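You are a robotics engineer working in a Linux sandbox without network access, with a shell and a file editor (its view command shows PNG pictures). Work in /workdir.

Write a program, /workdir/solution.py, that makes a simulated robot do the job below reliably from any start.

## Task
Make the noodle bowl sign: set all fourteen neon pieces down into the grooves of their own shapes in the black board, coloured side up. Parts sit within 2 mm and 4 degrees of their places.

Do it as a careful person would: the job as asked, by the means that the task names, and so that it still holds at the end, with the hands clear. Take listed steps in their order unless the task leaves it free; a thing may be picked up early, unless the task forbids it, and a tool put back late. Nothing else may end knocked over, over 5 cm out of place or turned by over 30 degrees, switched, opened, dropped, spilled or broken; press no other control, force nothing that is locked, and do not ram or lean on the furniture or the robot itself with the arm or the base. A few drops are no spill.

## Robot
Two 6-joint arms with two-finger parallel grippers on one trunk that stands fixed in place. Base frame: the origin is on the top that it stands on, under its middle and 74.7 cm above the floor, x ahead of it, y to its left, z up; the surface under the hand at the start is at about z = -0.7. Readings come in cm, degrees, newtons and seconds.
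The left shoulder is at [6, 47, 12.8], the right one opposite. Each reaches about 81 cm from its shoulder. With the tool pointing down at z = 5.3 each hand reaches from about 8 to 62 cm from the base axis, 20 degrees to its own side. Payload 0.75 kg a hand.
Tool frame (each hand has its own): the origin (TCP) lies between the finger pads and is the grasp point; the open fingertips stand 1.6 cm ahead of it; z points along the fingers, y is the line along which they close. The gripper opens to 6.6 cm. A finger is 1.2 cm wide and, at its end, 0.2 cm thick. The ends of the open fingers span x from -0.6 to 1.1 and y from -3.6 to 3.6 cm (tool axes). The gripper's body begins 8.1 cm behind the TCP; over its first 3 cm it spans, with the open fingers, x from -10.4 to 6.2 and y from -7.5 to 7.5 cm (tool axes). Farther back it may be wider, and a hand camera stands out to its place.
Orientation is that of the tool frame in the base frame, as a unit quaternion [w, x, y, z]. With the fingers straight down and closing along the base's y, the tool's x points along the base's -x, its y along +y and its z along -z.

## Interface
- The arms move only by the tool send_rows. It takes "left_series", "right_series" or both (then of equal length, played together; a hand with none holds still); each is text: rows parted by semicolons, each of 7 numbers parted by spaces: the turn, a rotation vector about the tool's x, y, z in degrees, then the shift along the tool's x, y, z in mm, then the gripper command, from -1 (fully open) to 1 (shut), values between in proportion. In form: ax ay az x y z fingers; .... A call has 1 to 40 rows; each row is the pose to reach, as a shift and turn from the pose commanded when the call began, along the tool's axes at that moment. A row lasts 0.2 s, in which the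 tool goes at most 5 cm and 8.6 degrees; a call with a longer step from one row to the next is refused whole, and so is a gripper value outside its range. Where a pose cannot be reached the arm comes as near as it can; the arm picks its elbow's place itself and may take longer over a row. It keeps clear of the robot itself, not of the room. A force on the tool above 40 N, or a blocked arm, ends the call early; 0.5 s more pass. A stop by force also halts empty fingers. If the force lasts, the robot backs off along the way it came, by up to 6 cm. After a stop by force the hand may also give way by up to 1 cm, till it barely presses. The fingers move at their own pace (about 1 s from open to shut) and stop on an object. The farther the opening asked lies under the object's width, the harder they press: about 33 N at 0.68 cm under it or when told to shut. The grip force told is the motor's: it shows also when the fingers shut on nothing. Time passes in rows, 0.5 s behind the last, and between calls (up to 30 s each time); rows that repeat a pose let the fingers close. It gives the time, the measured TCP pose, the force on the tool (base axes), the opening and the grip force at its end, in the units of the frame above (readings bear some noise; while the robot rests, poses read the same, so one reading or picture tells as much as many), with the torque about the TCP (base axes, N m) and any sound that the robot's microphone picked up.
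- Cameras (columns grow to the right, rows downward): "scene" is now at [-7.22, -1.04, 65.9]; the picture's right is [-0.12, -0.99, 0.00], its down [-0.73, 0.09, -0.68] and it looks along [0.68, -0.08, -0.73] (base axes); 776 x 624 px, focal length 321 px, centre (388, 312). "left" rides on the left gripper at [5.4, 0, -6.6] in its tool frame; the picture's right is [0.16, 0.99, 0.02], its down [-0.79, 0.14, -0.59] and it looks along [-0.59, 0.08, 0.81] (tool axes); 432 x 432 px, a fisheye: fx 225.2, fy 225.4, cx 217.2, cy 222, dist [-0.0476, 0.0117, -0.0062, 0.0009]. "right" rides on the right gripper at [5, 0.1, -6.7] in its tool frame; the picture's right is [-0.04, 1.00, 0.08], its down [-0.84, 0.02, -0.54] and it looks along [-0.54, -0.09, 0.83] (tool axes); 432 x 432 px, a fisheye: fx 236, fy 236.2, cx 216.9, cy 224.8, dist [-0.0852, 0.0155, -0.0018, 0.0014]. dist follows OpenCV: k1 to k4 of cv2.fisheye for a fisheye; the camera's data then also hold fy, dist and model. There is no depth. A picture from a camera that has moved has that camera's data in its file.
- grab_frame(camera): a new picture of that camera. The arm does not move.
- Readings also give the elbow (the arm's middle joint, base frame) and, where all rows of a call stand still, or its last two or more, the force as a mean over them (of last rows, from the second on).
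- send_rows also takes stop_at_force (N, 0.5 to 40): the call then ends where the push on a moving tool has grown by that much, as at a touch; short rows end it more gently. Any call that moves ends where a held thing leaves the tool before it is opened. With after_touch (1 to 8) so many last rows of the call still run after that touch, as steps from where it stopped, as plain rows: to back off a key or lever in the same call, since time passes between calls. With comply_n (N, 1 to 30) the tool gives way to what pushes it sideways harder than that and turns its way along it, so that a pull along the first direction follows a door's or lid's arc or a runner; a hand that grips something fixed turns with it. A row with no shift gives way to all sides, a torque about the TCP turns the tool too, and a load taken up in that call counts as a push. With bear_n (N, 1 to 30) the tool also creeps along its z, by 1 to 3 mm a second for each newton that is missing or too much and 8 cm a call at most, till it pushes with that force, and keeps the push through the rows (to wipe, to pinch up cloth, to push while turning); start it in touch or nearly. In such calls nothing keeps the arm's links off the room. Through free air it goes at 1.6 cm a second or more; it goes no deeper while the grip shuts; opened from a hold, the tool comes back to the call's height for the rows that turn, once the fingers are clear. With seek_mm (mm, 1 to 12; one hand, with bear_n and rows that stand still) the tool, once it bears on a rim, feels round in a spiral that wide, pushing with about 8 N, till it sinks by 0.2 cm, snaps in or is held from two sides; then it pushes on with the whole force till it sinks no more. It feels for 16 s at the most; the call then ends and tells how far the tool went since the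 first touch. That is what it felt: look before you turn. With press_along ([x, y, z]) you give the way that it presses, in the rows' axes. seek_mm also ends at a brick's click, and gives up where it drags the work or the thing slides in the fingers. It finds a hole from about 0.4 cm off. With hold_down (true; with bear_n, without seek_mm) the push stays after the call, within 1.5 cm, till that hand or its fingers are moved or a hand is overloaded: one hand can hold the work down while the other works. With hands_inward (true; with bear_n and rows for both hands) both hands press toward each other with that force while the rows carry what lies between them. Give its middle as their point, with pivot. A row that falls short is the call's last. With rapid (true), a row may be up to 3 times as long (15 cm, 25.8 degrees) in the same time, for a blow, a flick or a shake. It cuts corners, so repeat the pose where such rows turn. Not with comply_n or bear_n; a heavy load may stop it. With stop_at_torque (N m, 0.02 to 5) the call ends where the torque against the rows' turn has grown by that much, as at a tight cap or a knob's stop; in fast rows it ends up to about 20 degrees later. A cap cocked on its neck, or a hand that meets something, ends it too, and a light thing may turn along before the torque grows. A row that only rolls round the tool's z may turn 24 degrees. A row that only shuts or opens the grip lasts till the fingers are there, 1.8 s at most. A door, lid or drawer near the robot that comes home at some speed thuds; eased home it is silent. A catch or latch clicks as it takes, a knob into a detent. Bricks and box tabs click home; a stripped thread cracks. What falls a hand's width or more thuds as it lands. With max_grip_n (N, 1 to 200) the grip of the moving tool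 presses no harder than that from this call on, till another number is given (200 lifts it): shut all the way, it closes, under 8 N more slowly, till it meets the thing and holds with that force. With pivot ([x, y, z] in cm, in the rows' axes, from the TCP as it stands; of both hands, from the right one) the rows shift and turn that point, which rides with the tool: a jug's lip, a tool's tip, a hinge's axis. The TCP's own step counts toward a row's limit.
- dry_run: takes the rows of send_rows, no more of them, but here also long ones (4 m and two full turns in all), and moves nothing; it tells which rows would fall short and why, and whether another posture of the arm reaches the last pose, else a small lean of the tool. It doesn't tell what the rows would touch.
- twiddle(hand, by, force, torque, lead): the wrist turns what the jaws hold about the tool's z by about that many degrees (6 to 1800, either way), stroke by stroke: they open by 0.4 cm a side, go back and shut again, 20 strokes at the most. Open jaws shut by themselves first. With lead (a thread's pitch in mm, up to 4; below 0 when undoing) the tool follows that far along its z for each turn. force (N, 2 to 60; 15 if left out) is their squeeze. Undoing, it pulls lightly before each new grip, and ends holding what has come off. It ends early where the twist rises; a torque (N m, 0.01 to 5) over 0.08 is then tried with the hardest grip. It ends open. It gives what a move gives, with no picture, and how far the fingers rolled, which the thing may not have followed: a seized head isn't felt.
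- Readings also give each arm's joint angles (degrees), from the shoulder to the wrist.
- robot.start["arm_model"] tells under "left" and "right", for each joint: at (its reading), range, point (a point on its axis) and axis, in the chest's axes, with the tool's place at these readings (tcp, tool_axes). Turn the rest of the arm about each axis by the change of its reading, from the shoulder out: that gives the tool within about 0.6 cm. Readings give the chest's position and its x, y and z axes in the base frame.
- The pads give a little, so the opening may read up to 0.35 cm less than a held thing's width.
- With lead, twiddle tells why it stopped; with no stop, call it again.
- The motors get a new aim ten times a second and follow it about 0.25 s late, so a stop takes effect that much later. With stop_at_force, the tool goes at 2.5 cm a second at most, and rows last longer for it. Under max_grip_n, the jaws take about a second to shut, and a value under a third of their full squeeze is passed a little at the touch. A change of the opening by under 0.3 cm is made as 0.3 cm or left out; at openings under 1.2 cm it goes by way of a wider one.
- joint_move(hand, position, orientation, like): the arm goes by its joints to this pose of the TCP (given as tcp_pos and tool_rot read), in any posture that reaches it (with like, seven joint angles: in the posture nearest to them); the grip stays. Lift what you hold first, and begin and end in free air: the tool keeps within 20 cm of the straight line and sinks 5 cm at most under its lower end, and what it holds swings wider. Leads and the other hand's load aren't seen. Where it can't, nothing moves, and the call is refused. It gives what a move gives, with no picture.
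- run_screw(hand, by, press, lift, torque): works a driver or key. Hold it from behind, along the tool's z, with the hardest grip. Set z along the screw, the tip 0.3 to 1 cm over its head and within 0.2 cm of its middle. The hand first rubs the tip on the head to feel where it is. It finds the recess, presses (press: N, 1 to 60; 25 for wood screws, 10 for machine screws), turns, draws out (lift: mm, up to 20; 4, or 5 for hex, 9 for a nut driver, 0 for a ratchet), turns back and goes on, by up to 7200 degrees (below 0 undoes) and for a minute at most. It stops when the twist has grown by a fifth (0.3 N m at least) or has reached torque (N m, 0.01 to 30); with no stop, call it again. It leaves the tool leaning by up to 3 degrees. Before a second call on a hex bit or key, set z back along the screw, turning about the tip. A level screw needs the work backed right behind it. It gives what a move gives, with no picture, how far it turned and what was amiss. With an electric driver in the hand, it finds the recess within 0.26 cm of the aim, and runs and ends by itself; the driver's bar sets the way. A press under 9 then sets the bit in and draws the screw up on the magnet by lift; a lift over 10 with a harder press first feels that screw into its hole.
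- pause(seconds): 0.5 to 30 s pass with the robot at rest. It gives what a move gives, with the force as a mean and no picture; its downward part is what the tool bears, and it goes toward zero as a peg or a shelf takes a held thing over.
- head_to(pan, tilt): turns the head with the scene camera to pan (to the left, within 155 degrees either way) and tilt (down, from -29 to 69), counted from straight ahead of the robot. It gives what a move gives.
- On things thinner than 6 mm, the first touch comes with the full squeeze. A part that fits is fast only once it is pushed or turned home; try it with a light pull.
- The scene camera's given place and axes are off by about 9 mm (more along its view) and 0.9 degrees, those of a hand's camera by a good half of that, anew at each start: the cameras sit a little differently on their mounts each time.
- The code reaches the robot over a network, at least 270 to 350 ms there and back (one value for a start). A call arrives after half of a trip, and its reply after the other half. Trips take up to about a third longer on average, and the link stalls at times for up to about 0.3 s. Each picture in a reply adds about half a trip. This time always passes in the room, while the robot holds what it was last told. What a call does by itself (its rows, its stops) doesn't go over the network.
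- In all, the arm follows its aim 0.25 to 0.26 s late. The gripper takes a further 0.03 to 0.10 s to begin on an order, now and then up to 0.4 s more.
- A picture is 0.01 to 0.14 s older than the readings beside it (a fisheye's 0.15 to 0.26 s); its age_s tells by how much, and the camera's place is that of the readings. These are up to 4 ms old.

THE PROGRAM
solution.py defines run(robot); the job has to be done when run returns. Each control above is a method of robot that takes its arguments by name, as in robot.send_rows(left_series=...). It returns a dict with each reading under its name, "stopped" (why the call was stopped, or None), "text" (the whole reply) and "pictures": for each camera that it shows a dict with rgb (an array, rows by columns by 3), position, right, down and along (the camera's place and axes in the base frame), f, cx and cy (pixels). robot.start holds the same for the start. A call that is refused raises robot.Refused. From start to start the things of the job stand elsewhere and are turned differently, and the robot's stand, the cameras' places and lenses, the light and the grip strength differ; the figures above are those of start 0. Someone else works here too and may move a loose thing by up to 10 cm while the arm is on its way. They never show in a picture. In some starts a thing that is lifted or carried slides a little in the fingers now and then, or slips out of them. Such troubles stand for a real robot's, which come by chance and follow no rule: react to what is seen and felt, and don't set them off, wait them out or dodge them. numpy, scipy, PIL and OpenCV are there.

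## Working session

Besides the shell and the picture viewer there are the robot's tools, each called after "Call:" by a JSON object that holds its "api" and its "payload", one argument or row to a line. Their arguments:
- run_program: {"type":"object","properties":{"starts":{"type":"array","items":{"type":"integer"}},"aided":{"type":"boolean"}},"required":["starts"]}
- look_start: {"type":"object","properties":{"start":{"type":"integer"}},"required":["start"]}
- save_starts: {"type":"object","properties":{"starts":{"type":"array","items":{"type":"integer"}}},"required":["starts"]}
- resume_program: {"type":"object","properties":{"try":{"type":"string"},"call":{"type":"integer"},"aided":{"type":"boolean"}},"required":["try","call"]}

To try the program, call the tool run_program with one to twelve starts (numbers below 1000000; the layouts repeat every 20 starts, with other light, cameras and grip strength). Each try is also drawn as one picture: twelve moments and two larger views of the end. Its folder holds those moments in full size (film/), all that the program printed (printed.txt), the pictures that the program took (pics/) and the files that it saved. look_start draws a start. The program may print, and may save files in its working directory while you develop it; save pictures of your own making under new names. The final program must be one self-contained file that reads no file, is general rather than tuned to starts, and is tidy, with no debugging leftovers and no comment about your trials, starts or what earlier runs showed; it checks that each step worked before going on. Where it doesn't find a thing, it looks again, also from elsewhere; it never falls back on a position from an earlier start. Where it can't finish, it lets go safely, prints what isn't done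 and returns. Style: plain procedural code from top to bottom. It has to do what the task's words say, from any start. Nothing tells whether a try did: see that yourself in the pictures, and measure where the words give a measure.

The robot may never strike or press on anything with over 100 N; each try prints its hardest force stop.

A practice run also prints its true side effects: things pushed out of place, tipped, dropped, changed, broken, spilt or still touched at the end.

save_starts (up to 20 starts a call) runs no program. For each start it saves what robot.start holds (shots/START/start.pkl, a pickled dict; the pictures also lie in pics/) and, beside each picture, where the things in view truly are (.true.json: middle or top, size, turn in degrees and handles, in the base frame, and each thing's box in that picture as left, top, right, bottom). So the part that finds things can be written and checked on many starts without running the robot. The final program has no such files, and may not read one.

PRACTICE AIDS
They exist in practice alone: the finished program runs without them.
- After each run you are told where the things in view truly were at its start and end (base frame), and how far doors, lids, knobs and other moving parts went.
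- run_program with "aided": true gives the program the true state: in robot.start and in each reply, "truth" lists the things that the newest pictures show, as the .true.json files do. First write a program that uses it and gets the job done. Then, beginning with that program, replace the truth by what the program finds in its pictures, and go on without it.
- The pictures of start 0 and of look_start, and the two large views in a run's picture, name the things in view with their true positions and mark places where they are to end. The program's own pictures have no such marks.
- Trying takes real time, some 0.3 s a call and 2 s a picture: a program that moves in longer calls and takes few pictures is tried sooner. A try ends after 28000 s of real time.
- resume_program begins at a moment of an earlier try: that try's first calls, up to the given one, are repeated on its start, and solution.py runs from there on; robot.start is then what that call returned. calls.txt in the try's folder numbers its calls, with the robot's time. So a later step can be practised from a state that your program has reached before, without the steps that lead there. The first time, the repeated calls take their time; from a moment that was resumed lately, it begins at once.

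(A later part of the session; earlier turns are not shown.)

```bash
cd /workdir && cat src/e_plan.py src/f_look.py
```

```text
# ---------------------------------------------------------------- planning

TIP_HEIGHT = 0.85
TILTS = np.array([0, 12, 24, 30, 35, -12, -24, -32]) * DEG
GAPS = (0.3, 0.45, 0.65)


def grips_of(shape):
    """Where a piece can be pinched: (frame on its sole with y across the jaws, width)."""
    if shape["kind"] == "accent hook":
        spots = [((-0.52, -0.23), 45 * DEG, 3.3)]
    else:
        spots = []
        for line in KINDS[shape["kind"]][2]:
            nodes, along, _, _ = mitre(line)
            places = [(nodes[0] + 0.45 * along[0], along[0]), (nodes[-1] - 0.45 * along[-1], along[-1])]
            places += [(point, way) for a, b, way in zip(nodes, nodes[1:], along) for point in spread(a, b, 0.3, 0.9)]
            spots += [(point[:2], np.arctan2(way[1], way[0]), 2 * HALF_WIDTH) for point, way in places]
    return [(flat(*np.multiply(spot, shape["scale"]), 0, yaw + flip), width * shape["scale"])
            for spot, yaw, width in spots for flip in (0, np.pi)]


def finger_room(frame, width, points):
    """For each of GAPS, how far the fingers stay from these points when opened by that gap on either side."""
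    local = abs(apply(inv(frame), points))
    middles = width / 2 + np.array(GAPS)[:, None] + 0.22
    beside, across = local[:, 0] - 0.75, abs(local[:, 1] - middles) - 0.22
    return np.hypot(np.maximum(beside, 0), np.maximum(across, 0)).min(1, initial=1.0)


def holds_of(shape):
    """Ways to hold a piece, each with the tool's pose in the piece's frame and a cost."""
    holds = []
    for frame, width in grips_of(shape):
        room = finger_room(frame, width, shape["sole"])
        spine = apply(inv(frame), shape["spine"])
        moment = norm(spine.mean(0)) * len(spine) / 100
        if room.max() < 0.2 or moment > 5:
            continue
        hidden = (spine[:, 0] < 0.5).mean()
        for tilt in TILTS:
            tool = pointing_down((0, 0, 0), 0, tilt)
            pad, *corners = apply(tool, [(0.4, 0, 1.1), (-0.2, 0, 1.5), (1.0, 0, 1.5)])
            tool[:3, 3] = -pad[0], 0, TIP_HEIGHT * shape["scale"] - min(corner[2] for corner in corners)
            holds.append({"frame": frame, "width": width, "room": room, "tool": frame @ tool,
                          "cost": 0.6 * moment + hidden + (2 if tilt > 0 else 4) * abs(tilt)})
    return holds


def cost_at(arm, holds, where, obstacles):
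    """For each hold of a piece at this pose: what it costs in reach and finger room, and the best gap."""
    tools = where @ np.array([hold["tool"] for hold in holds])
    slack = np.minimum(slack_of(joints_for(arm, tools)), slack_of(joints_for(arm, raised(tools, 4.5))))
    near = obstacles[norm(obstacles - where[:3, 3], axis=1) < 15]
    room = np.array([np.minimum(hold["room"], finger_room(where @ hold["frame"], hold["width"], near))
                     for hold in holds[::len(TILTS)]]).repeat(len(TILTS), axis=0)
    cost = 2 * np.maximum(1 - slack / (20 * DEG), 0) ** 2 + 60 * np.maximum(0.55 - room.max(1), 0) ** 2
    return np.where(slack > 0, cost, np.inf), np.array(GAPS)[room.argmax(1)]


def obstacles_for(job, piece):
    soles = [apply(other["pose"], other["shape"]["sole"]) for other in job["pieces"]
             if other is not piece and other["pose"] is not None]
    return np.vstack([np.zeros((0, 3)), *soles])


def seats_for(job, piece):
    """The free grooves of a piece's shape: (index, pose), once for each way round that it fits."""
    taken = [other["groove"] for other in job["pieces"] if other is not piece]
    return [(index, seat_of(index, job["scale"]) @ flat(0, 0, 0, turn))
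            for index, groove in enumerate(GROOVES) if groove[0] == piece["shape"]["kind"] and index not in taken
            for turn in ((0, np.pi) if piece["shape"]["half_turn"] else (0,))]


def plan_move(job, piece, start, goals):
    """The cheapest way for one arm to take a piece from the start to one of the (groove, pose) goals, or None."""
    holds, obstacles, best = piece["holds"], obstacles_for(job, piece), None
    for arm in job["arms"]:
        picking, pick_gaps = cost_at(arm, holds, start, obstacles)
        if np.isinf(picking.min()):
            continue
        for groove, goal in goals:
            placing, place_gaps = cost_at(arm, holds, goal, obstacles)
            costs = picking + placing + [hold["cost"] for hold in holds]
            k = costs.argmin()
            if costs[k] < (best["cost"] if best else np.inf):
                best = {"cost": costs[k], "arm": arm, "hold": holds[k], "groove": groove, "goal": goal,
                        "pick_opening": holds[k]["width"] + 2 * pick_gaps[k],
                        "place_opening": holds[k]["width"] + 2 * place_gaps[k]}
    return best


def resting_places(job, piece):
    """Poses between the arms at which a piece lies flat on top of the board, clear of the other pieces."""
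    shape, others = piece["shape"], cKDTree(obstacles_for(job, piece))
    places = []
    for x in np.arange(20, 48, 2.0):
        for y in np.arange(-10, 11, 4.0):
            for yaw in np.arange(0, 180 if shape["half_turn"] else 360, 30) * DEG:
                where = flat(*apply(job["base"], (x, y, 0))[:2], 0, yaw)
                spine = apply(where, shape["spine"])
                if on_board(spine, job["scale"], 2.0).all() and others.query(spine)[0].min() > 2.5:
                    borne = cKDTree(job["board"]["points"]).query(spine)[0] > 0.75
                    places.append((x / 100 - borne.mean() - 0.2 * borne[[0, -1]].mean(), where))
    return [where for _, where in sorted(places, key=lambda place: place[0])[:16]]


def plan_for(job, piece):
    """The next move of a piece: into a groove, or else to where the other arm can take over. None if there is none."""
    seats = seats_for(job, piece)
    plans = [plan_move(job, piece, piece["pose"], seats)]
    if not plans[0]:
        for place in resting_places(job, piece):
            first = plan_move(job, piece, piece["pose"], [(None, place)])
            second = first and plan_move(job, piece, place, seats)
            plans.append(second and dict(first, cost=first["cost"] + second["cost"]))
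    return min(filter(None, plans), key=lambda plan: plan["cost"], default=None)

# ---------------------------------------------------------------- getting to know the work

# Views of the board for calibration: (ahead, toward the arm's own side, height, wrist twist, tilt, roll).
CALIBRATION_VIEWS = [(-3, 6, 18, 0, 0, 0), (-10, -6, 13, 50, 15, 10), (6, 10, 11, 100, -15, -10),
                     (-9, 12, 15, 150, 25, 0), (2, -4, 9, 140, 10, -12), (-8, 2, 8, 40, 0, 0),
                     (0, 19, 18, -20, -12, 0), (4, -2, 12, -70, -10, 12), (-10, 8, 10, -115, 0, -12),
                     (5, 3, 13, -155, 28, 5)]


def facing_pose(arm, position, twist, tilt=0.0):
    """A downward tool pose; at a twist of zero its camera looks away from the shoulder."""
    inward = apply(arm["base"], shoulder_of(arm["side"])) - position
    return pointing_down(position, np.arctan2(inward[1], inward[0]) + twist, tilt)


def park(arm):
    spot = apply(arm["base"], (30, -58 * arm["side"], 22))
    if norm(tool_of(arm)[:3, 3] - spot) > 5:
        travel(arm, facing_pose(arm, spot, -arm["side"] * arm["joints"][5]))


def make_way(job, arm):
    for other in job["arms"]:
        if other is not arm:
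            park(other)


def scene_view(robot):
    return make_view(robot.grab_frame(camera="scene")["pictures"]["scene"])


def locate_board(job):
    """Find the board with the scene camera; its size is a first guess, from the table's height."""
    for pan, tilt in ((0, 52), (12, 58), (-12, 46)):
        job["robot"].head_to(pan=pan, tilt=tilt)
        view = scene_view(job["robot"])
        fit = find_board(view)
        if fit:
            job["scale"] = np.clip((view["told"][2, 3] - 0.8) / fit["camera"][2, 3], 0.88, 1.12)
            job["base"] = pose(fit["camera"][:3, :3], fit["camera"][:3, 3] * job["scale"]) @ inv(view["told"])
            job["scene"] = {"camera": fit["camera"], "told": view["told"],
                            "white": groove_colour(dict(view, pose=fit["camera"]), build_board(1.0))}
            for arm in job["arms"]:
                arm["base"] = job["base"]
            return True
    return False


def calibrate(job, arm):
    """Fit this arm's model to views of the board from all sides."""
    make_way(job, arm)
    middle = inv(job["base"])[:3, 3]
    for ahead, aside, height, twist, tilt, roll in CALIBRATION_VIEWS:
        spot = at_height(apply(job["base"], middle + (ahead, -aside * arm["side"], 0)), height)
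        travel(arm, facing_pose(arm, spot, twist * DEG, tilt * DEG) @ pose(spin(0, roll * DEG)))
        view, board = hand_view(arm), build_board(job["scale"])
        fit = find_hand_camera(view, board)
        if fit:
            if arm["white"] is None:
                arm["white"] = groove_colour(dict(view, pose=fit["camera"]), board)
            note_sighting(arm, view, fit, job["scale"])
            job["scale"] = solve_models(job["arms"], job["scale"], 0.02)
    return len(arm["sightings"]) > 6


def clear_view(job, view, piece=None):
    """The view with all known pieces but this one blanked out; for a white piece, the empty grooves too."""
    things = [(other["shape"]["blocks"], other["pose"]) for other in job["pieces"]
              if other is not piece and other["pose"] is not None]
    return without(view, things, 1 if view["dist"] is None else 2)


def find_missing(job, view, middle, span):
    """Search a view for the pieces whose place is not known, the large ones first."""
    for piece in job["pieces"]:
        if piece["pose"] is None:
            clear = clear_view(job, view, piece)
            if piece["shape"]["colour"] == "white":
                clear = without(clear, [(job["board"]["blocks"], np.eye(4))], 1)
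            fit = find_piece(clear, piece["shape"], middle, span)
            if fit:
                piece["pose"] = fit["pose"]


def look(job, arm):
    """Take a picture with a hand camera and bring the loose pieces in it up to date. Returns those confirmed."""
    view, confirmed = hand_view(arm), []
    camera = view["pose"][:3, 3]
    for piece in job["pieces"]:
        if piece["pose"] is None or piece["groove"] is not None:
            continue
        clear = clear_view(job, view, piece)
        seen, filled = judge(clear, piece["shape"], piece["pose"])
        if seen < 0.45 or norm((piece["pose"][:3, 3] - camera)[:2]) > 1.1 * camera[2]:
            continue
        fit = (confirm_piece(clear, piece["shape"], piece["pose"])
               or find_piece(clear, piece["shape"], piece["pose"][:2, 3], piece["shape"]["radius"] + 12))
        if fit:
            piece["pose"] = fit["pose"]
            confirmed.append(piece["name"])
        elif filled < 0.7:
            piece["pose"] = None
    find_missing(job, view, camera, 1.3 * camera[2])
    return confirmed


def look_from_head(job):
    scene = job["scene"]
    view = scene_view(job["robot"])
    camera = pose(scene["camera"][:3, :3], scene["camera"][:3, 3] * job["scale"])
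    view.update(pose=camera @ inv(scene["told"]) @ view["told"], white=scene["white"])
    find_missing(job, view, (0, 0), 66)


def survey(job, thorough=False):
    """Look for missing pieces from the head, then with the hand cameras over the trays and the board."""
    make_way(job, None)
    look_from_head(job)
    middle = inv(job["base"])[:3, 3]
    for arm in job["arms"]:
        for k, (ahead, aside) in enumerate(((-7, 32), (8, 32), (8, 10), (-10, 10), (-18, 22), (16, 22), (0, 46))):
            if (thorough and k < 2) or any(piece["pose"] is None for piece in job["pieces"]):
                make_way(job, arm)
                spot = at_height(apply(job["base"], middle + (ahead, -aside * arm["side"], 0)), 20)
                travel(arm, facing_pose(arm, spot, 0, 8 * DEG))
                look(job, arm)
```

```bash
cd /workdir && cat src/g_job.py devtail.py mk.sh ed.py dev.py ev.py show.py
```

```text
# ---------------------------------------------------------------- picking and placing

CARRY_HEIGHT = 2.8


def pick(job, piece, plan):
    arm, hold = plan["arm"], plan["hold"]
    make_way(job, arm)
    planned = piece["pose"]
    travel(arm, raised(planned @ hold["tool"], 4 + piece["shape"]["radius"]))
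    if piece["name"] not in look(job, arm) or norm(to_six(inv(planned) @ piece["pose"]) * [1, 1, 1, 5, 5, 5]) > 1:
        return False
    above = raised(piece["pose"] @ hold["tool"], 2.2)
    go_straight(arm, above, 1.5, plan["pick_opening"])
    settle(arm, above, 0.2, 2)
    look(job, arm)
    if piece["pose"] is None or norm(to_six(inv(planned) @ piece["pose"]) * [1, 1, 1, 5, 5, 5]) > 1:
        return False
    target = piece["pose"] @ hold["tool"]
    go_straight(arm, raised(target, 1.3), 0.4)
    settle(arm, raised(target, 1.3), 0.12)
    note("pre", six(inv(target) @ tool_of(arm)))
    go_straight(arm, target, 0.4)
    note("down", six(inv(target) @ tool_of(arm)))
    settle(arm, target, 0.12, 3)
    note("set", six(inv(target) @ tool_of(arm)))
    set_fingers(arm, 0.0)
    piece["held"] = inv(tool_of(arm)) @ piece["pose"]
    note("shut", arm["width"], six(inv(target) @ tool_of(arm)))
    go_straight(arm, raised(tool_of(arm), CARRY_HEIGHT - piece["pose"][2, 3]), 0.8)
    return arm["width"] > 0.5


def set_fingers(arm, opening):
    send(arm, [backward(arm["side"], arm["command"])] * 4, opening)


def carry(arm, held, goal):
    start = tool_of(arm) @ held
    first, last = arm["joints"], joints_for(arm, goal @ inv(held))
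    rough = arm["side"] * (last[0] - last[5] - first[0] + first[5])
    turn = (yaw_of(goal) - yaw_of(start) - rough + np.pi) % (2 * np.pi) - np.pi + rough
    count = 3 + int(1.3 * max(norm(goal[:3, 3] - start[:3, 3]) / 2.5, abs(turn) / (6 * DEG)))
    shares = np.linspace(0, 1, count + 1)[1:]
    shares -= 0.3 * np.sin(2 * np.pi * shares) / (2 * np.pi)
    path = [within_reach(arm, flat(*(start[:3, 3] + share * (goal - start)[:3, 3]), yaw_of(start) + share * turn)
                         @ inv(held)) for share in shares]
    return follow(arm, path)


def look_at_held(job, piece, arm):
    view = hand_view(arm)
    tool = tool_of(arm)
    pad = apply(inv(piece["held"]), (0.4, 0, 1.1))
    clear = clear_view(job, view, piece)
    fit = fit_piece([view], piece["shape"], tool @ piece["held"], (0.2, 0.2, 0.1, 3 * DEG, 3 * DEG, 3 * DEG),
                    (12, 10, 8, 6, 4, 3, 2, 2), pad)
    note("held", fit["hits"], round(fit["share"], 2), fit["moved"] * [10, 10, 10, 57, 57, 57], fit["doubt"] * [10, 10, 10, 57, 57, 57])
    piece["held"] = inv(tool) @ fit["pose"]
    piece["pose"] = fit["pose"]
    board = fit_camera(without(clear, [(piece["shape"]["blocks"], piece["pose"])], 8), job["board"], (0.1, 0.3 * DEG), (5, 4, 3, 2, 2))
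    note("board", board["hits"], round(board["share"], 2), six(inv(tool) @ board["pose"] @ tool))
    keep("held", view, piece, fit, board)
    return board["pose"]


def place(job, piece, plan):
    arm, goal = plan["arm"], plan["goal"]
    look_at_held(job, piece, arm)
    top = raised(goal, -goal[2, 3])
    if not carry(arm, piece["held"], raised(top, CARRY_HEIGHT)):
        return False
    look_at_held(job, piece, arm)
    go_straight(arm, raised(top, 0.6) @ inv(piece["held"]), 0.6)
    for attempt in range(4):
        shift = look_at_held(job, piece, arm)
        target = shift @ top @ inv(piece["held"])
        def err():
            return six(inv(shift @ top) @ tool_of(arm) @ piece["held"])
        settle(arm, raised(target, 0.25), 0.1, 2)
        note("aim", err())
        if plan["groove"] is None:
            follow(arm, [raised(target, h) for h in (0.1, 0, -0.15, -0.15)])
            break
        def circling(radii, depths):
            return [shift @ top @ flat(r * np.cos(k), r * np.sin(k), -d, 0.7 * r / max(8, piece["shape"]["radius"]) * np.sin(1.7 * k)) @ inv(piece["held"])
                    for k, (r, d) in enumerate(zip(radii, depths))]
        t = np.arange(36)
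        follow(arm, circling(np.interp(t, (3, 27, 30, 35), (0, 1, 1, 0)) * (0.3 + 0.1 * attempt), np.interp(t, (0, 3), (-0.15, 0.15))), pushes=np.interp(t, (3, 6), (0, 3)))
        note("WIGGLE", err())
        if err()[2] < -1.2:
            t = np.arange(14)
            follow(arm, circling(np.interp(t, (0, 2, 9, 13), (0, 0.12, 0.12, 0)), np.interp(t, (0, 5), (0.3, 0.65))), pushes=5)
            note("PRESS", err())
            if err()[2] < -4.2:
                break
        go_straight(arm, raised(target, 0.6), 0.3)
    shift = look_at_held(job, piece, arm)
    note("SEEN", err())
    follow(arm, [tool_of(arm)] * 2)
    set_fingers(arm, plan["place_opening"])
    go_straight(arm, raised(tool_of(arm), 3), 0.6)
    piece["groove"] = plan["groove"]
    go_straight(arm, within_reach(arm, raised(tool_of(arm), 1 + piece["shape"]["radius"])), 2, WIDE_OPEN)
    view = hand_view(arm)
    fit = confirm_piece(clear_view(job, view, piece), piece["shape"], piece["pose"])
    note("AFTER", fit and six(inv(goal) @ fit["pose"]))
    keep("after", view, piece, fit, None)
    if fit:
        piece["pose"] = fit["pose"]
    return bool(fit)


def run(robot):
    job = {"robot": robot, "arms": [make_arm(robot, hand) for hand in ("left", "right")]}
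    for arm in job["arms"]:
        restate_command(arm)
        park(arm)
    if not locate_board(job) or not all(calibrate(job, arm) for arm in job["arms"]):
        return
    job["board"] = build_board(job["scale"])
    shapes = sorted((build_shape(groove[0], job["scale"]) for groove in GROOVES), key=lambda shape: -len(shape["spine"]))
    job["pieces"] = [{"name": k, "shape": shape, "holds": holds_of(shape), "pose": None, "groove": None, "tries": 0}
                     for k, shape in enumerate(shapes)]
    watch(job)
    survey(job, True)
    for _ in range(34):
        if any(piece["pose"] is None for piece in job["pieces"]):
            survey(job)
        options = [(piece, plan_for(job, piece)) for piece in job["pieces"] if piece["pose"] is not None and piece["groove"] is None and piece["tries"] < 4]
        options = [option for option in options if option[1]]
        if not options:
            break
        piece, plan = min(options, key=lambda o: (not on_board(o[0]["pose"][:3, 3], job["scale"]), -(o[1]["groove"] is None) * o[0]["shape"]["radius"], o[0]["shape"]["kind"] != "accent hook", o[1]["arm"]["side"]))
        piece["tries"] += 1
        note("=====", piece["shape"]["kind"], plan["arm"]["hand"], plan["groove"], round(plan["cost"], 1), "tilt", round(np.arcsin(plan["hold"]["tool"][2, 0]) / DEG))
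        if not pick(job, piece, plan):
            note("PICK FAILED")
        elif not place(job, piece, plan):
            note("PLACE FAILED")
            piece["pose"] = piece["groove"] = None
    make_way(job, None)


# ======== development wrapper
import pickle as _pk, time as _tm, traceback as _tb
np.set_printoptions(linewidth=200, suppress=True, precision=1, floatmode='fixed')
_LOG = open('notes.txt', 'w'); _KEEP = []; _CALLS = []; _JOB = []
def six(T): return to_six(T) * [10, 10, 10, 1 / DEG, 1 / DEG, 1 / DEG]
def note(*a): print(len(_CALLS), *a, file=_LOG, flush=True)
def watch(job):
    _JOB.append(job); note('scale', job['scale'])
    for a in job['arms']: note(a['hand'], a['model'] / np.where(MODEL_SIGMA < .2, DEG, .1))
def keep(tag, view, piece, fit, board):
    v = {k: x for k, x in view.items() if k not in ('rgb', 'grey', 'free')}; v['free'] = np.packbits(view['free'])
    _KEEP.append(dict(tag=tag, call=view.get('call'), view=v, kind=piece['shape']['kind'], scale=piece['shape']['scale'], pose=piece['pose'], held=piece.get('held'), fit=fit, board=board,
                      others=[(p['shape']['kind'], p['pose']) for p in _JOB[0]['pieces'] if p is not piece]))
_make_view = make_view
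def make_view(p): return dict(_make_view(p), call=len(_CALLS))
class _Robot:
    def __init__(s, r): s._r = r; s.start = r.start; s.Refused = r.Refused
    def __getattr__(s, n):
        def f(**kw):
            try: r = getattr(s._r, n)(**kw)
            except s.Refused as e:
                note('REFUSED', n, e); raise
            d = {k: v for k, v in r.items() if k != 'pictures'}
            for c, p in (r.get('pictures') or {}).items(): d['pic'] = dict(p, rgb=cv2.imencode('.png', p['rgb'])[1])
            _CALLS.append((n, kw, d))
            if r.get('stopped'): note('STOPPED', n, r['stopped'])
            return r
        return f
_run = run
def run(robot):
    t = _tm.time()
    try: _run(_Robot(robot))
    except Exception: note(_tb.format_exc()); print(_tb.format_exc()[-700:])
    arms = [{k: v for k, v in a.items() if k != 'robot'} for j in _JOB for a in j['arms']]
    _pk.dump((_CALLS, _KEEP, arms), open('log.pkl', 'wb'))
    print('calls', len(_CALLS), 'real', round(_tm.time() - t))
#!/bin/bash
cd /workdir
cat src/*.py > solution.py
[ "$1" = final ] || cat devtail.py >> solution.py
python3 -m py_compile solution.py && wc -l solution.py
def sub(f,a,b):
    f='/workdir/src/'+f;s=open(f).read();assert s.count(a)==1,(f,a,s.count(a));open(f,'w').write(s.replace(a,b))
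def cut(f,a,b,new):
    f='/workdir/src/'+f;s=open(f).read();i=s.index(a);j=s.index(b,i+1) if b else len(s);open(f,'w').write(s[:i]+new+s[j:])
import glob,pickle,time,sys
exec(''.join(open(f).read()+'\n' for f in sorted(glob.glob('/workdir/src/*.py'))))
from lib0 import load
np.set_printoptions(linewidth=200,suppress=True,precision=2)
NM={'neon chopstick bar':'chopstick','neon letter p':'letter P','neon letter h':'letter H','neon letter o':'letter O'}
_C={k:(lambda so:(so.min(0)+so.max(0))/2)(build_shape(k,1)['sole']) for k in KINDS}
def truth(t):
    b=t[0];sc=(b['size'][0]+b['size'][1])/70;B=flat(*b['centre'][:2],b['foot_top_z'][1],b['yaw']*DEG);out=[]
    for x in t:
        if x['name'].startswith('neon'):
            k=NM.get(x['name'],x['name'][5:]);c=_C[k]*sc
            out.append((k,inv(B)@flat(*x['centre'][:2],x['foot_top_z'][0],x['yaw']*DEG)@flat(-c[0],-c[1],0)))
    return sc,B,out
def six(T): return to_six(T)*[10,10,10,1/DEG,1/DEG,1/DEG]
def overlay(view,items=(),board=None,k=2,reach=3):
    im=view['rgb'].copy();im[view['free']==0]=im[view['free']==0]*.8+[0,0,50]
    im=cv2.resize(np.clip(im,0,255).astype(np.uint8),None,fx=k,fy=k,interpolation=cv2.INTER_CUBIC)
    def dots(px,off):
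        for p,o in zip(px,off):
            cv2.circle(im,tuple(np.round(((p+.5)*k-.5)*8).astype(int)),6,(0,255,255) if abs(o)<.8 else (255,0,255) if np.isfinite(o) else (0,0,255),-1,cv2.LINE_AA,3)
    for sh,T in items:
        p,g,o=measure_piece(view,sh,T,reach);dots(pixels_of(view,apply(T,p)),o)
    if board:
        p,g,o=measure_board(view,visible_board_edges(board,view['pose'][:3,3]),np.eye(4),reach);dots(pixels_of(view,p),o)
    return im
def sheet(ims,n,name='v/m.png'):
    ims=list(ims)
    while len(ims)%n: ims.append(ims[0]*0)
    cv2.imwrite(name,np.vstack([np.hstack(ims[i:i+n]) for i in range(0,len(ims),n)])[...,::-1])
def setview(e):
    v=make_view(dict(e['pic'],rgb=cv2.imdecode(e['pic']['rgb'],1)));v.update(pose=e['pose'],white=e['white'],free=np.unpackbits(e['free']).reshape(432,432));return v
import functools
shape_of=functools.lru_cache(None)(build_shape)
"""Compact report of runs: end truth against the seats, and notable notes."""
from dev import *
import re,os,json
for d in sorted(sum((glob.glob(f'runs/{a}*') for a in sys.argv[1:]),[]),key=lambda d:(d[:9],int(d.split('start')[1]))):
    N=open(d+'/notes.txt').read().splitlines()
    print('#',d,'moves',sum('=====' in l for l in N),'wiggles',sum('WIGGLE' in l for l in N),'last',N[-1].split()[:1])
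    cur=''
    for l in N:
        if '=====' in l: cur=l.split('===== ')[1];w=0
        if 'WIGGLE' in l: w+=1
        if re.search('FAIL|STOPPED|REFUSED|Error|LOST|NOT ',l) or ('WIGGLE' in l and w==3): print('   ',cur,'::',l[:170])
from dev import *
def loadrun(run):
    C,K,A=pickle.load(open(f'runs/{run}/log.pkl','rb'));return C,K,A
def picof(C,i):
    p=dict(C[i][2]['pic']);p['rgb']=cv2.imdecode(p['rgb'],1);return p
def viewof(C,k):
    v=make_view(picof(C,k['call']-1));sh=v['free'].shape;v.update(k['view']);v['free']=np.unpackbits(v['free'])[:sh[0]*sh[1]].reshape(sh);return v
if __name__=='__main__':
    C,K,A=loadrun(sys.argv[1]);ims=[];n=len(sys.argv)-2;z=2 if n<=2 else 1.4 if n<=6 else 1
    for c in map(int,sys.argv[2:]):
        while 'pic' not in C[c-1][2]: c-=1
        ks=[k for k in K if k['call']==c]
        if ks:
            k=ks[-1];ims.append(overlay(viewof(C,k),[(build_shape(k['kind'],k['scale']),k['fit']['pose'] if k['fit'] else k['pose'])] if k['pose'] is not None else [],k=z))
        else: ims.append(cv2.resize(picof(C,c-1)['rgb'],None,fx=z,fy=z,interpolation=cv2.INTER_CUBIC))
        cv2.putText(ims[-1],str(c),(5,25),0,.8,(255,255,0),2)
    sheet(ims,min(n,2 if z==2 else 3 if z>1 else 4))
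```

```bash
cd /workdir && ls runs sets && cat t_conf.py t_search.py mkset.py && python3 ev.py 008 | cut -c1-220
```

```text
runs:
002_start1
003_start0
004_start0
004_start7
006_start0
006_start1
007_start0
007_start1
008_start13
008_start19
008_start2
008_start3
008_start5
008_start6
008_start7
008_start9

sets:
007_start0.pkl
007_start1.pkl
008_start13.pkl
008_start19.pkl
008_start2.pkl
008_start3.pkl
008_start5.pkl
008_start6.pkl
008_start7.pkl
008_start9.pkl
from dev import *
cv2.setNumThreads(1)
def one(f):
    rng=np.random.default_rng(0);out=[]
    for e in pickle.load(open(f,'rb')):
        if e['opening']<1: continue
        v=setview(e);c=v['pose'][:3,3]
        job={'pieces':[dict(shape=shape_of(k,e['scale']),pose=T,tilt=t) for k,T,t in e['P']]}
        for p in job['pieces']:
            T=p['pose'];sh=p['shape']
            if p['tilt']>2 or norm((T[:3,3]-c)[:2])>1.1*c[2] or on_board(T[:3,3],e['scale']) and T[2,3]<-.3: continue
            cv=clear_view(job,v,p)
            if judge(cv,sh,T)[0]<.6: continue
            T0=T@flat(*rng.normal(0,.15,2),rng.normal(0,.1),rng.normal(0,.1)/sh['radius'])
            fit=fit_piece([cv],sh,T0,(0.6,0.6,0.25,2*DEG,2*DEG,8*DEG),(10,8,6,4,3,2,2));seen,fill=judge(cv,sh,fit['pose'])
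            out.append((sh['colour'],fit['share'],fill,norm((apply(fit['pose'],sh['spine'])-apply(T,sh['spine']))[:,:2],axis=1).max(),fit['pose'][2,3]-T[2,3],e['run'],e['call'],sh['kind'],round(c[2])))
    return out
from multiprocessing import Pool
with Pool(2) as p: R=sum(p.map(one,sorted(glob.glob('sets/*.pkl'))),[])
for col in sorted({r[0] for r in R}):
    X=[r for r in R if r[0]==col];a=np.array([r[1:5] for r in X])
    print(col,len(a),'share',np.percentile(a[:,0],[0,1,5,50]),'fill',np.percentile(a[:,1],[0,1,5,50]),'err',np.percentile(a[:,2],[50,95,100]),'z',np.percentile(a[:,3],[1,50,99]))
    print('    ',[r[5:] for r in sorted(X,key=lambda r:min(r[1]+.2,r[2]))[:3]])
from dev import *
cv2.setNumThreads(1)
V=pickle.load(open('views0.pkl','rb'))
def one(a):
    i,c,T,w,sc,P=a
    s,t=load(i);_,B,_=truth(t);v=make_view(s['pictures'][c]);v.update(pose=T,white=w);t0=time.time()
    v=without(v,[(build_board(sc)['blocks'],np.eye(4))],1)
    out=[];E=[]
    for sh in sorted((build_shape(g[0],sc) for g in GROOVES),key=lambda s:-len(s['spine'])):
        f=find_piece(v,sh,(0,0),66)
        if not f: out.append('MISS '+sh['kind']);continue
        v=without(v,[(sh['blocks'],f['pose'])],1)
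        e=min(cKDTree(apply(T2,sh['spine'])).query(apply(f['pose'],sh['spine']))[0].max() for k,T2 in P if k==sh['kind']);E.append((e,f['share']))
        if e>.5: out.append('BAD %s %.1f share %.2f'%(sh['kind'],e,f['share']))
    return i,round(time.time()-t0),np.max(E,0)[:1],np.min(E,0)[1:],out
from multiprocessing import Pool
with Pool(2) as p:
    for r in p.imap(one,[a for a in V if a[1]=='scene']): print(*r)
"""Hand views of aided runs, posed by the final arm models, with the true piece poses."""
from show import *
class R:
    def grab_frame(s,camera): return {'pictures':{camera:s.p}}
for d in sum((glob.glob(f'runs/{a}*') for a in sys.argv[1:]),[]):
    run=d[5:];C,K,A=loadrun(run);st=int(run.split('start')[1]);b0=[t for t in C[0][2]['truth'] if 'board' in t['name']][0]
    rb=R();arms={a['hand']:dict(a,robot=rb) for a in A};out=[];sc=K[0]['scale'];op={'left':6.6,'right':6.6}
    for i,(n,kw,r) in enumerate(C):
        for h in arms:
            if h+'_gripper_width' in r: arms[h]['width']=r[h+'_gripper_width']
            if h+'_series' in kw: op[h]=3.3*(1-float(kw[h+'_series'].split()[-1]))
        if 'pic' in r and kw['camera']!='scene' and i>47 and (st!=5 or i<330 or i%5==0):
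            h=kw['camera'];rb.p=picof(C,i);v=hand_view(arms[h]);tt=[t for t in r['truth'] if t['name'].startswith('neon')]
            P=[(k,T,t['tilt']) for (k,T),t in zip(truth([b0]+tt)[2],tt)]
            out.append(dict(run=run,call=i+1,hand=h,pic=r['pic'],pose=v['pose'],white=v['white'],free=np.packbits(v['free']),P=P,scale=sc,opening=op[h]))
    pickle.dump(out,open(f'/workdir/sets/{run}.pkl','wb'))
# runs/008_start2 moves 20 wiggles 20 last ['579']
    steam wave left 9 0.6 tilt 0 :: 403 PICK FAILED
    rim bar right 1 0.5 tilt 0 :: 455 PICK FAILED
    letter O right 12 3.5 tilt 35 :: 515 WIGGLE [-0.3 -2.0 -4.1 -0.5  0.0  0.0]
# runs/008_start3 moves 17 wiggles 18 last ['511']
    long bar right 3 0.6 tilt 0 :: 379 WIGGLE [-0.8 -0.0 -4.0 -0.2  0.2 -0.1]
    letter O right 12 1.6 tilt 0 :: 455 STOPPED send_rows stopped in row 1 (right hand): the held thing left the tool; the commanded pose is now the measured one
    letter O right 12 1.6 tilt 0 :: 455 PLACE FAILED
# runs/008_start5 moves 23 wiggles 6 last ['1007']
    chopstick right None 1.1 tilt 0 :: 111 PICK FAILED
    chopstick right None 1.1 tilt 0 :: 204 PICK FAILED
    bowl arc left 0 2.0 tilt 0 :: 295 PICK FAILED
    long bar right 3 0.8 tilt 0 :: 503 PICK FAILED
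    chopstick right None 1.1 tilt 0 :: 536 PICK FAILED
    long bar right 3 0.8 tilt 0 :: 572 PICK FAILED
    long bar right 3 0.8 tilt 0 :: 609 PICK FAILED
    chopstick right None 1.1 tilt 0 :: 642 PICK FAILED
    long bar right 3 0.8 tilt 0 :: 679 PICK FAILED
    rim bar right 1 4.3 tilt 35 :: 712 PICK FAILED
    rim bar right 1 4.3 tilt 35 :: 745 PICK FAILED
    rim bar right 1 4.3 tilt 35 :: 778 PICK FAILED
    rim bar right 1 4.2 tilt 35 :: 811 PICK FAILED
    letter P right 10 2.2 tilt 12 :: 908 PICK FAILED
    letter P right 10 2.2 tilt 12 :: 941 PICK FAILED
    letter P right 10 2.2 tilt 12 :: 974 PICK FAILED
    letter P right 10 2.2 tilt 12 :: 1007 PICK FAILED
# runs/008_start6 moves 17 wiggles 19 last ['481']
    long bar right 3 0.6 tilt 0 :: 258 WIGGLE [ 0.7 -0.0 -3.4 -0.0 -0.4  0.1]
    rim bar right 1 1.9 tilt 30 :: 295 PLACE FAILED
    rim bar left 1 1.0 tilt 12 :: 325 PLACE FAILED
    rim bar left 1 1.0 tilt 12 :: 329 PICK FAILED
# runs/008_start7 moves 21 wiggles 17 last ['567']
    letter P left 10 2.4 tilt -12 :: 98 STOPPED send_rows stopped in row 6 (left hand): the held thing left the tool; the commanded pose is now the measured one
    letter P left 10 2.4 tilt -12 :: 98 PLACE FAILED
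    rim bar right 1 1.2 tilt 0 :: 416 PICK FAILED
    chopstick right 4 1.6 tilt -12 :: 513 STOPPED send_rows stopped in row 4 (right hand): the held thing left the tool; the commanded pose is now the measured one
    chopstick right 4 1.6 tilt -12 :: 513 PLACE FAILED
    chopstick right 5 1.8 tilt -12 :: 541 PICK FAILED
# runs/008_start9 moves 15 wiggles 24 last ['523']
    steam wave left 8 3.3 tilt -24 :: 196 WIGGLE [-1.4  0.2 -1.2  0.3 -0.1  0.1]
    steam wave left 8 3.3 tilt -24 :: 209 PLACE FAILED
    steam wave right 8 2.6 tilt 35 :: 244 STOPPED send_rows stopped in row 24 (right hand): the held thing left the tool; the commanded pose is now the measured one
    steam wave right 8 2.6 tilt 35 :: 255 WIGGLE [ 2.3 -0.6 -3.9  0.6 -0.1  0.4]
    letter O right 12 2.8 tilt 35 :: 425 WIGGLE [ 1.2  1.4 -3.5  0.4 -0.0 -0.1]
# runs/008_start13 moves 18 wiggles 22 last ['535']
    steam wave left 7 1.4 tilt 12 :: 175 PICK FAILED
    steam wave left 7 1.4 tilt 12 :: 209 WIGGLE [ 0.4  1.1 -3.1  0.1  0.0 -0.0]
    steam wave left 8 2.5 tilt -24 :: 281 WIGGLE [ 2.0  0.7 -2.9  0.0 -0.0  0.1]
    letter H right 11 0.5 tilt 0 :: 397 WIGGLE [ 0.7 -0.7 -4.0 -0.2  0.1  0.2]
    letter P right 10 1.6 tilt 0 :: 443 STOPPED send_rows stopped in row 5 (right hand): the held thing left the tool; the commanded pose is now the measured one
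    letter P right 10 1.6 tilt 0 :: 443 PICK FAILED
    letter P right 10 1.6 tilt 0 :: 455 STOPPED send_rows stopped in row 5 (right hand): the held thing left the tool; the commanded pose is now the measured one
    letter P right 10 1.6 tilt 0 :: 455 PICK FAILED
# runs/008_start19 moves 24 wiggles 26 last ['546']
    steam wave left 7 3.9 tilt 35 :: 202 WIGGLE [-0.1  0.2 -3.2  0.0 -0.2 -0.2]
    foot bar left 2 0.6 tilt 0 :: 261 WIGGLE [-1.5 -0.1  2.2  0.1  0.3  0.1]
    rim bar right 1 5.6 tilt 35 :: 308 PICK FAILED
    letter H right 11 0.5 tilt 0 :: 361 PLACE FAILED
    letter O right 12 3.0 tilt 35 :: 422 PLACE FAILED
    letter O left 12 1.4 tilt 0 :: 426 PICK FAILED
    letter O left 12 1.4 tilt 0 :: 454 WIGGLE [-2.7 -0.1  0.8  0.3  0.1  0.2]
    chopstick right 5 1.1 tilt 12 :: 499 PICK FAILED
    chopstick right 5 1.1 tilt 12 :: 503 PICK FAILED
    chopstick right 5 1.1 tilt 12 :: 505 PICK FAILED
    chopstick right 5 1.1 tilt 12 :: 509 PICK FAILED
    chopstick right 5 1.1 tilt 12 :: 538 PLACE FAILED
    chopstick right 5 1.3 tilt 12 :: 542 PICK FAILED
    chopstick right 5 1.3 tilt 12 :: 544 PICK FAILED
    chopstick right 5 1.3 tilt 12 :: 546 PICK FAILED
```

View /workdir/start0/pics/000_scene.png

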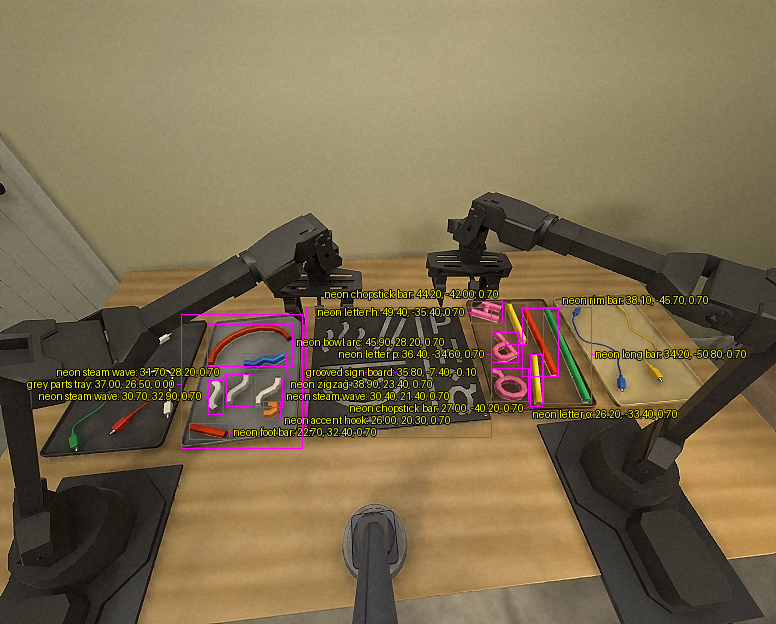

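```bash
cd /workdir && awk '$1>=225 && $1<=335' runs/008_start6/notes.txt | grep -v -E ' (pre|down|set) ' | cut -c1-130
```

```text
225 held 56 0.97 [-0.1 -0.0  0.1 -0.1  0.6  0.0] [0.2 0.1 0.4 1.7 0.8 0.2]
225 board 29 0.72 [-0.2  0.8 -0.2 -0.1 -0.1 -0.0]
225 SEEN [-0.5  0.5 -5.6  0.0  0.5 -0.0]
230 AFTER [ 0.2  0.7  0.3  0.2  0.4 -0.2]
230 ===== long bar right 3 0.6 tilt 0
238 shut 1.19 [ 0.2  0.7 -0.1 -0.2 -0.0  0.0]
240 held 130 0.98 [-0.2 -1.3  1.4  0.5 -0.1 -0.1] [1.8 0.1 0.4 3.0 0.3 0.0]
240 board 0 0.0 [ 0.0  0.0 -0.0 -0.0  0.0  0.0]
242 held 132 1.0 [ 0.1  0.0  0.6  0.1  0.0 -0.0] [1.8 0.1 0.4 3.0 0.3 0.0]
242 board 288 1.0 [-0.6 -0.0 -0.4  0.0 -0.2 -0.0]
244 held 132 1.0 [ 0.4 -0.0  0.1  0.1  0.0  0.0] [1.8 0.2 0.4 3.0 0.3 0.0]
244 board 223 1.0 [ 0.0  0.1 -0.1 -0.0 -0.1 -0.0]
245 aim [0.1 0.1 1.8 0.1 0.1 0.1]
246 WIGGLE [ 0.8 -0.2 -3.5 -0.0 -0.3  0.1]
247 PRESS [ 0.1  0.4 -3.5  0.1  0.0  0.3]
249 held 131 1.0 [ 0.5 -0.0  0.1  0.1 -1.9 -0.1] [1.8 0.2 0.4 3.0 0.3 0.0]
249 board 210 1.0 [-0.0  0.3 -0.1 -0.0 -0.1 -0.0]
251 aim [ 1.1 -0.3  1.0  0.1 -0.2 -0.0]
252 WIGGLE [ 0.8 -0.0 -3.5  0.2 -0.4  0.1]
253 PRESS [ 0.3  0.6 -3.7  0.2  0.0 -0.1]
255 held 132 1.0 [ 0.6  0.0  0.3  0.1 -2.0 -0.0] [1.8 0.2 0.4 3.0 0.3 0.0]
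255 board 204 1.0 [-0.1  0.2 -0.1 -0.1 -0.1 -0.0]
257 aim [ 1.4  1.3  2.3  0.1 -0.2  0.2]
258 WIGGLE [ 0.7 -0.0 -3.4 -0.0 -0.4  0.1]
259 PRESS [-0.1  0.4 -3.6  0.1  0.3  0.0]
261 held 130 1.0 [ 0.6  0.0  0.2  0.1 -2.0  0.1] [1.8 0.2 0.4 3.0 0.3 0.0]
261 board 199 1.0 [ 0.1  0.2 -0.0 -0.1 -0.1 -0.0]
263 aim [-0.2  0.1  2.4 -0.1  0.3 -0.0]
264 WIGGLE [ 1.2  0.6 -3.1 -0.1 -0.5  0.0]
265 PRESS [ 0.2  0.9 -3.6  0.3 -0.0 -0.1]
267 held 127 1.0 [ 0.1  0.0  0.3  0.0 -1.8  0.1] [1.8 0.2 0.4 3.0 0.3 0.0]
267 board 194 0.99 [-0.0  0.2 -0.2 -0.0 -0.1  0.0]
267 SEEN [ 1.0 -0.2  2.4 -0.3 -2.3 -0.0]
272 AFTER [ 5.8  0.1  7.1  1.8 -2.8  0.2]
272 ===== rim bar right 1 1.9 tilt 30
279 shut 1.17 [-0.2  1.0 -0.0  0.1 -0.1 -0.2]
281 held 117 0.96 [-0.1 -1.5 -0.1 -0.1  0.1  0.1] [1.5 0.1 0.5 2.9 0.5 0.1]
281 board 0 0.0 [ 0.0  0.0 -0.0 -0.0 -0.0 -0.0]
283 held 123 0.99 [-0.3  0.1  0.6  0.1 -0.1 -0.0] [1.5 0.1 0.5 3.0 0.5 0.1]
283 board 53 0.96 [-0.2  0.1 -0.2 -0.1 -0.1 -0.0]
285 held 123 0.99 [ 0.1 -0.0  0.2  0.0 -0.1 -0.0] [1.5 0.1 0.5 3.0 0.5 0.1]
285 board 5 0.45 [-0.1  0.1 -0.2 -0.0 -0.1 -0.0]
287 aim [-1.1  0.2  1.0  0.0  0.4 -0.1]
288 WIGGLE [-0.3 -0.2 -6.0  0.1  0.5 -0.1]
289 PRESS [-0.2 -0.1 -6.1  0.2  0.4 -0.3]
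290 held 118 0.99 [ 0.2 -0.1  0.0  0.0 -0.3  0.2] [1.6 0.1 0.5 3.0 0.6 0.1]
290 board 5 0.56 [-0.2 -0.0 -0.6  0.0 -0.1 -0.0]
290 SEEN [ 0.2 -0.0 -6.3  0.2  0.1 -0.2]
295 AFTER None
295 PLACE FAILED
297 ===== rim bar left 1 1.0 tilt 12
309 shut 1.17 [-0.7 -0.6  0.3  0.4 -0.2  0.1]
311 held 120 0.99 [ 0.0 -0.2  0.4  0.2  0.3  0.2] [1.7 0.1 0.5 2.9 0.4 0.1]
311 board 52 0.98 [ 0.0  0.1 -0.4 -0.1 -0.0  0.1]
313 held 120 0.99 [ 0.0 -0.0  0.1  0.0  0.0 -0.0] [1.7 0.1 0.5 2.9 0.4 0.1]
313 board 56 0.97 [ 0.0  0.1  0.1 -0.1 -0.1  0.0]
315 held 122 1.0 [ 0.1  0.0  0.0 -0.1 -0.1 -0.0] [1.7 0.1 0.5 2.9 0.4 0.1]
315 board 18 0.95 [ 0.0 -0.0  0.1 -0.0  0.0  0.0]
317 aim [ 1.3  0.8  3.4  0.1 -0.2  0.1]
318 WIGGLE [ 0.7 -0.3 -4.5 -0.1 -0.3  0.2]
319 PRESS [ 0.5  0.1 -5.0  0.1  0.0  0.1]
320 held 121 1.0 [-0.1  0.0 -0.1 -0.1  0.0 -0.2] [1.7 0.1 0.5 2.9 0.4 0.1]
320 board 8 1.0 [ 0.0 -0.0 -0.1 -0.0 -0.0  0.0]
320 SEEN [ 0.4  0.1 -5.5  0.1 -0.0 -0.1]
325 AFTER None
325 PLACE FAILED
327 ===== rim bar left 1 1.0 tilt 12
329 PICK FAILED
329 ===== rim bar left 1 1.0 tilt 12
```

```bash
cd /workdir && awk '$1>=494' runs/008_start19/notes.txt | grep -v -E ' (pre|down|set) ' | cut -c1-130; python3 show.py 008_start19 499 503 505 509 538 542
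```

```text
497 AFTER [ 1.3 -1.6  1.8  1.0 -0.1  0.3]
497 ===== chopstick right 5 1.1 tilt 12
499 PICK FAILED
501 ===== chopstick right 5 1.1 tilt 12
503 PICK FAILED
503 ===== chopstick right 5 1.1 tilt 12
505 PICK FAILED
507 ===== chopstick right 5 1.1 tilt 12
509 PICK FAILED
511 ===== chopstick right 5 1.1 tilt 12
522 shut 1.04 [-0.4 -0.4 -1.4  0.0 -0.3 -0.1]
524 held 66 0.99 [-0.4  0.4  0.1 -0.8 -0.1 -0.3] [0.9 0.3 0.9 1.3 1.3 0.2]
524 board 0 0.0 [ 0.0  0.0  0.0 -0.0 -0.0  0.0]
526 held 61 0.91 [-0.0  0.0  0.1 -0.5 -0.3  0.0] [1.0 0.3 0.9 1.4 1.4 0.3]
526 board 64 0.86 [ 1.2 -2.1  0.1  0.4  0.2 -0.2]
528 held 62 0.93 [ 0.3  0.0  0.0  0.3  0.2 -0.0] [0.9 0.3 0.9 1.4 1.4 0.2]
528 board 11 0.16 [ 0.1 -0.5  0.0  0.1  0.0 -0.0]
530 aim [-1.2  0.7  1.8  0.1  0.3 -0.1]
531 WIGGLE [ 0.3  2.1 -4.7  0.2  0.2  0.3]
532 PRESS [ 0.4  2.4 -4.8 -0.2  0.1  0.3]
533 held 63 0.94 [ 0.2  0.0 -0.1  2.2 -0.4  0.0] [1.0 0.3 0.9 1.3 1.4 0.2]
533 board 45 0.9 [-0.2 -2.4 -0.2  0.3 -0.1 -0.1]
533 SEEN [ 1.1  0.9 -5.2  1.9 -0.4  0.1]
538 AFTER None
538 PLACE FAILED
540 ===== chopstick right 5 1.3 tilt 12
542 PICK FAILED
542 ===== chopstick right 5 1.3 tilt 12
544 PICK FAILED
544 ===== chopstick right 5 1.3 tilt 12
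546 PICK FAILED
```

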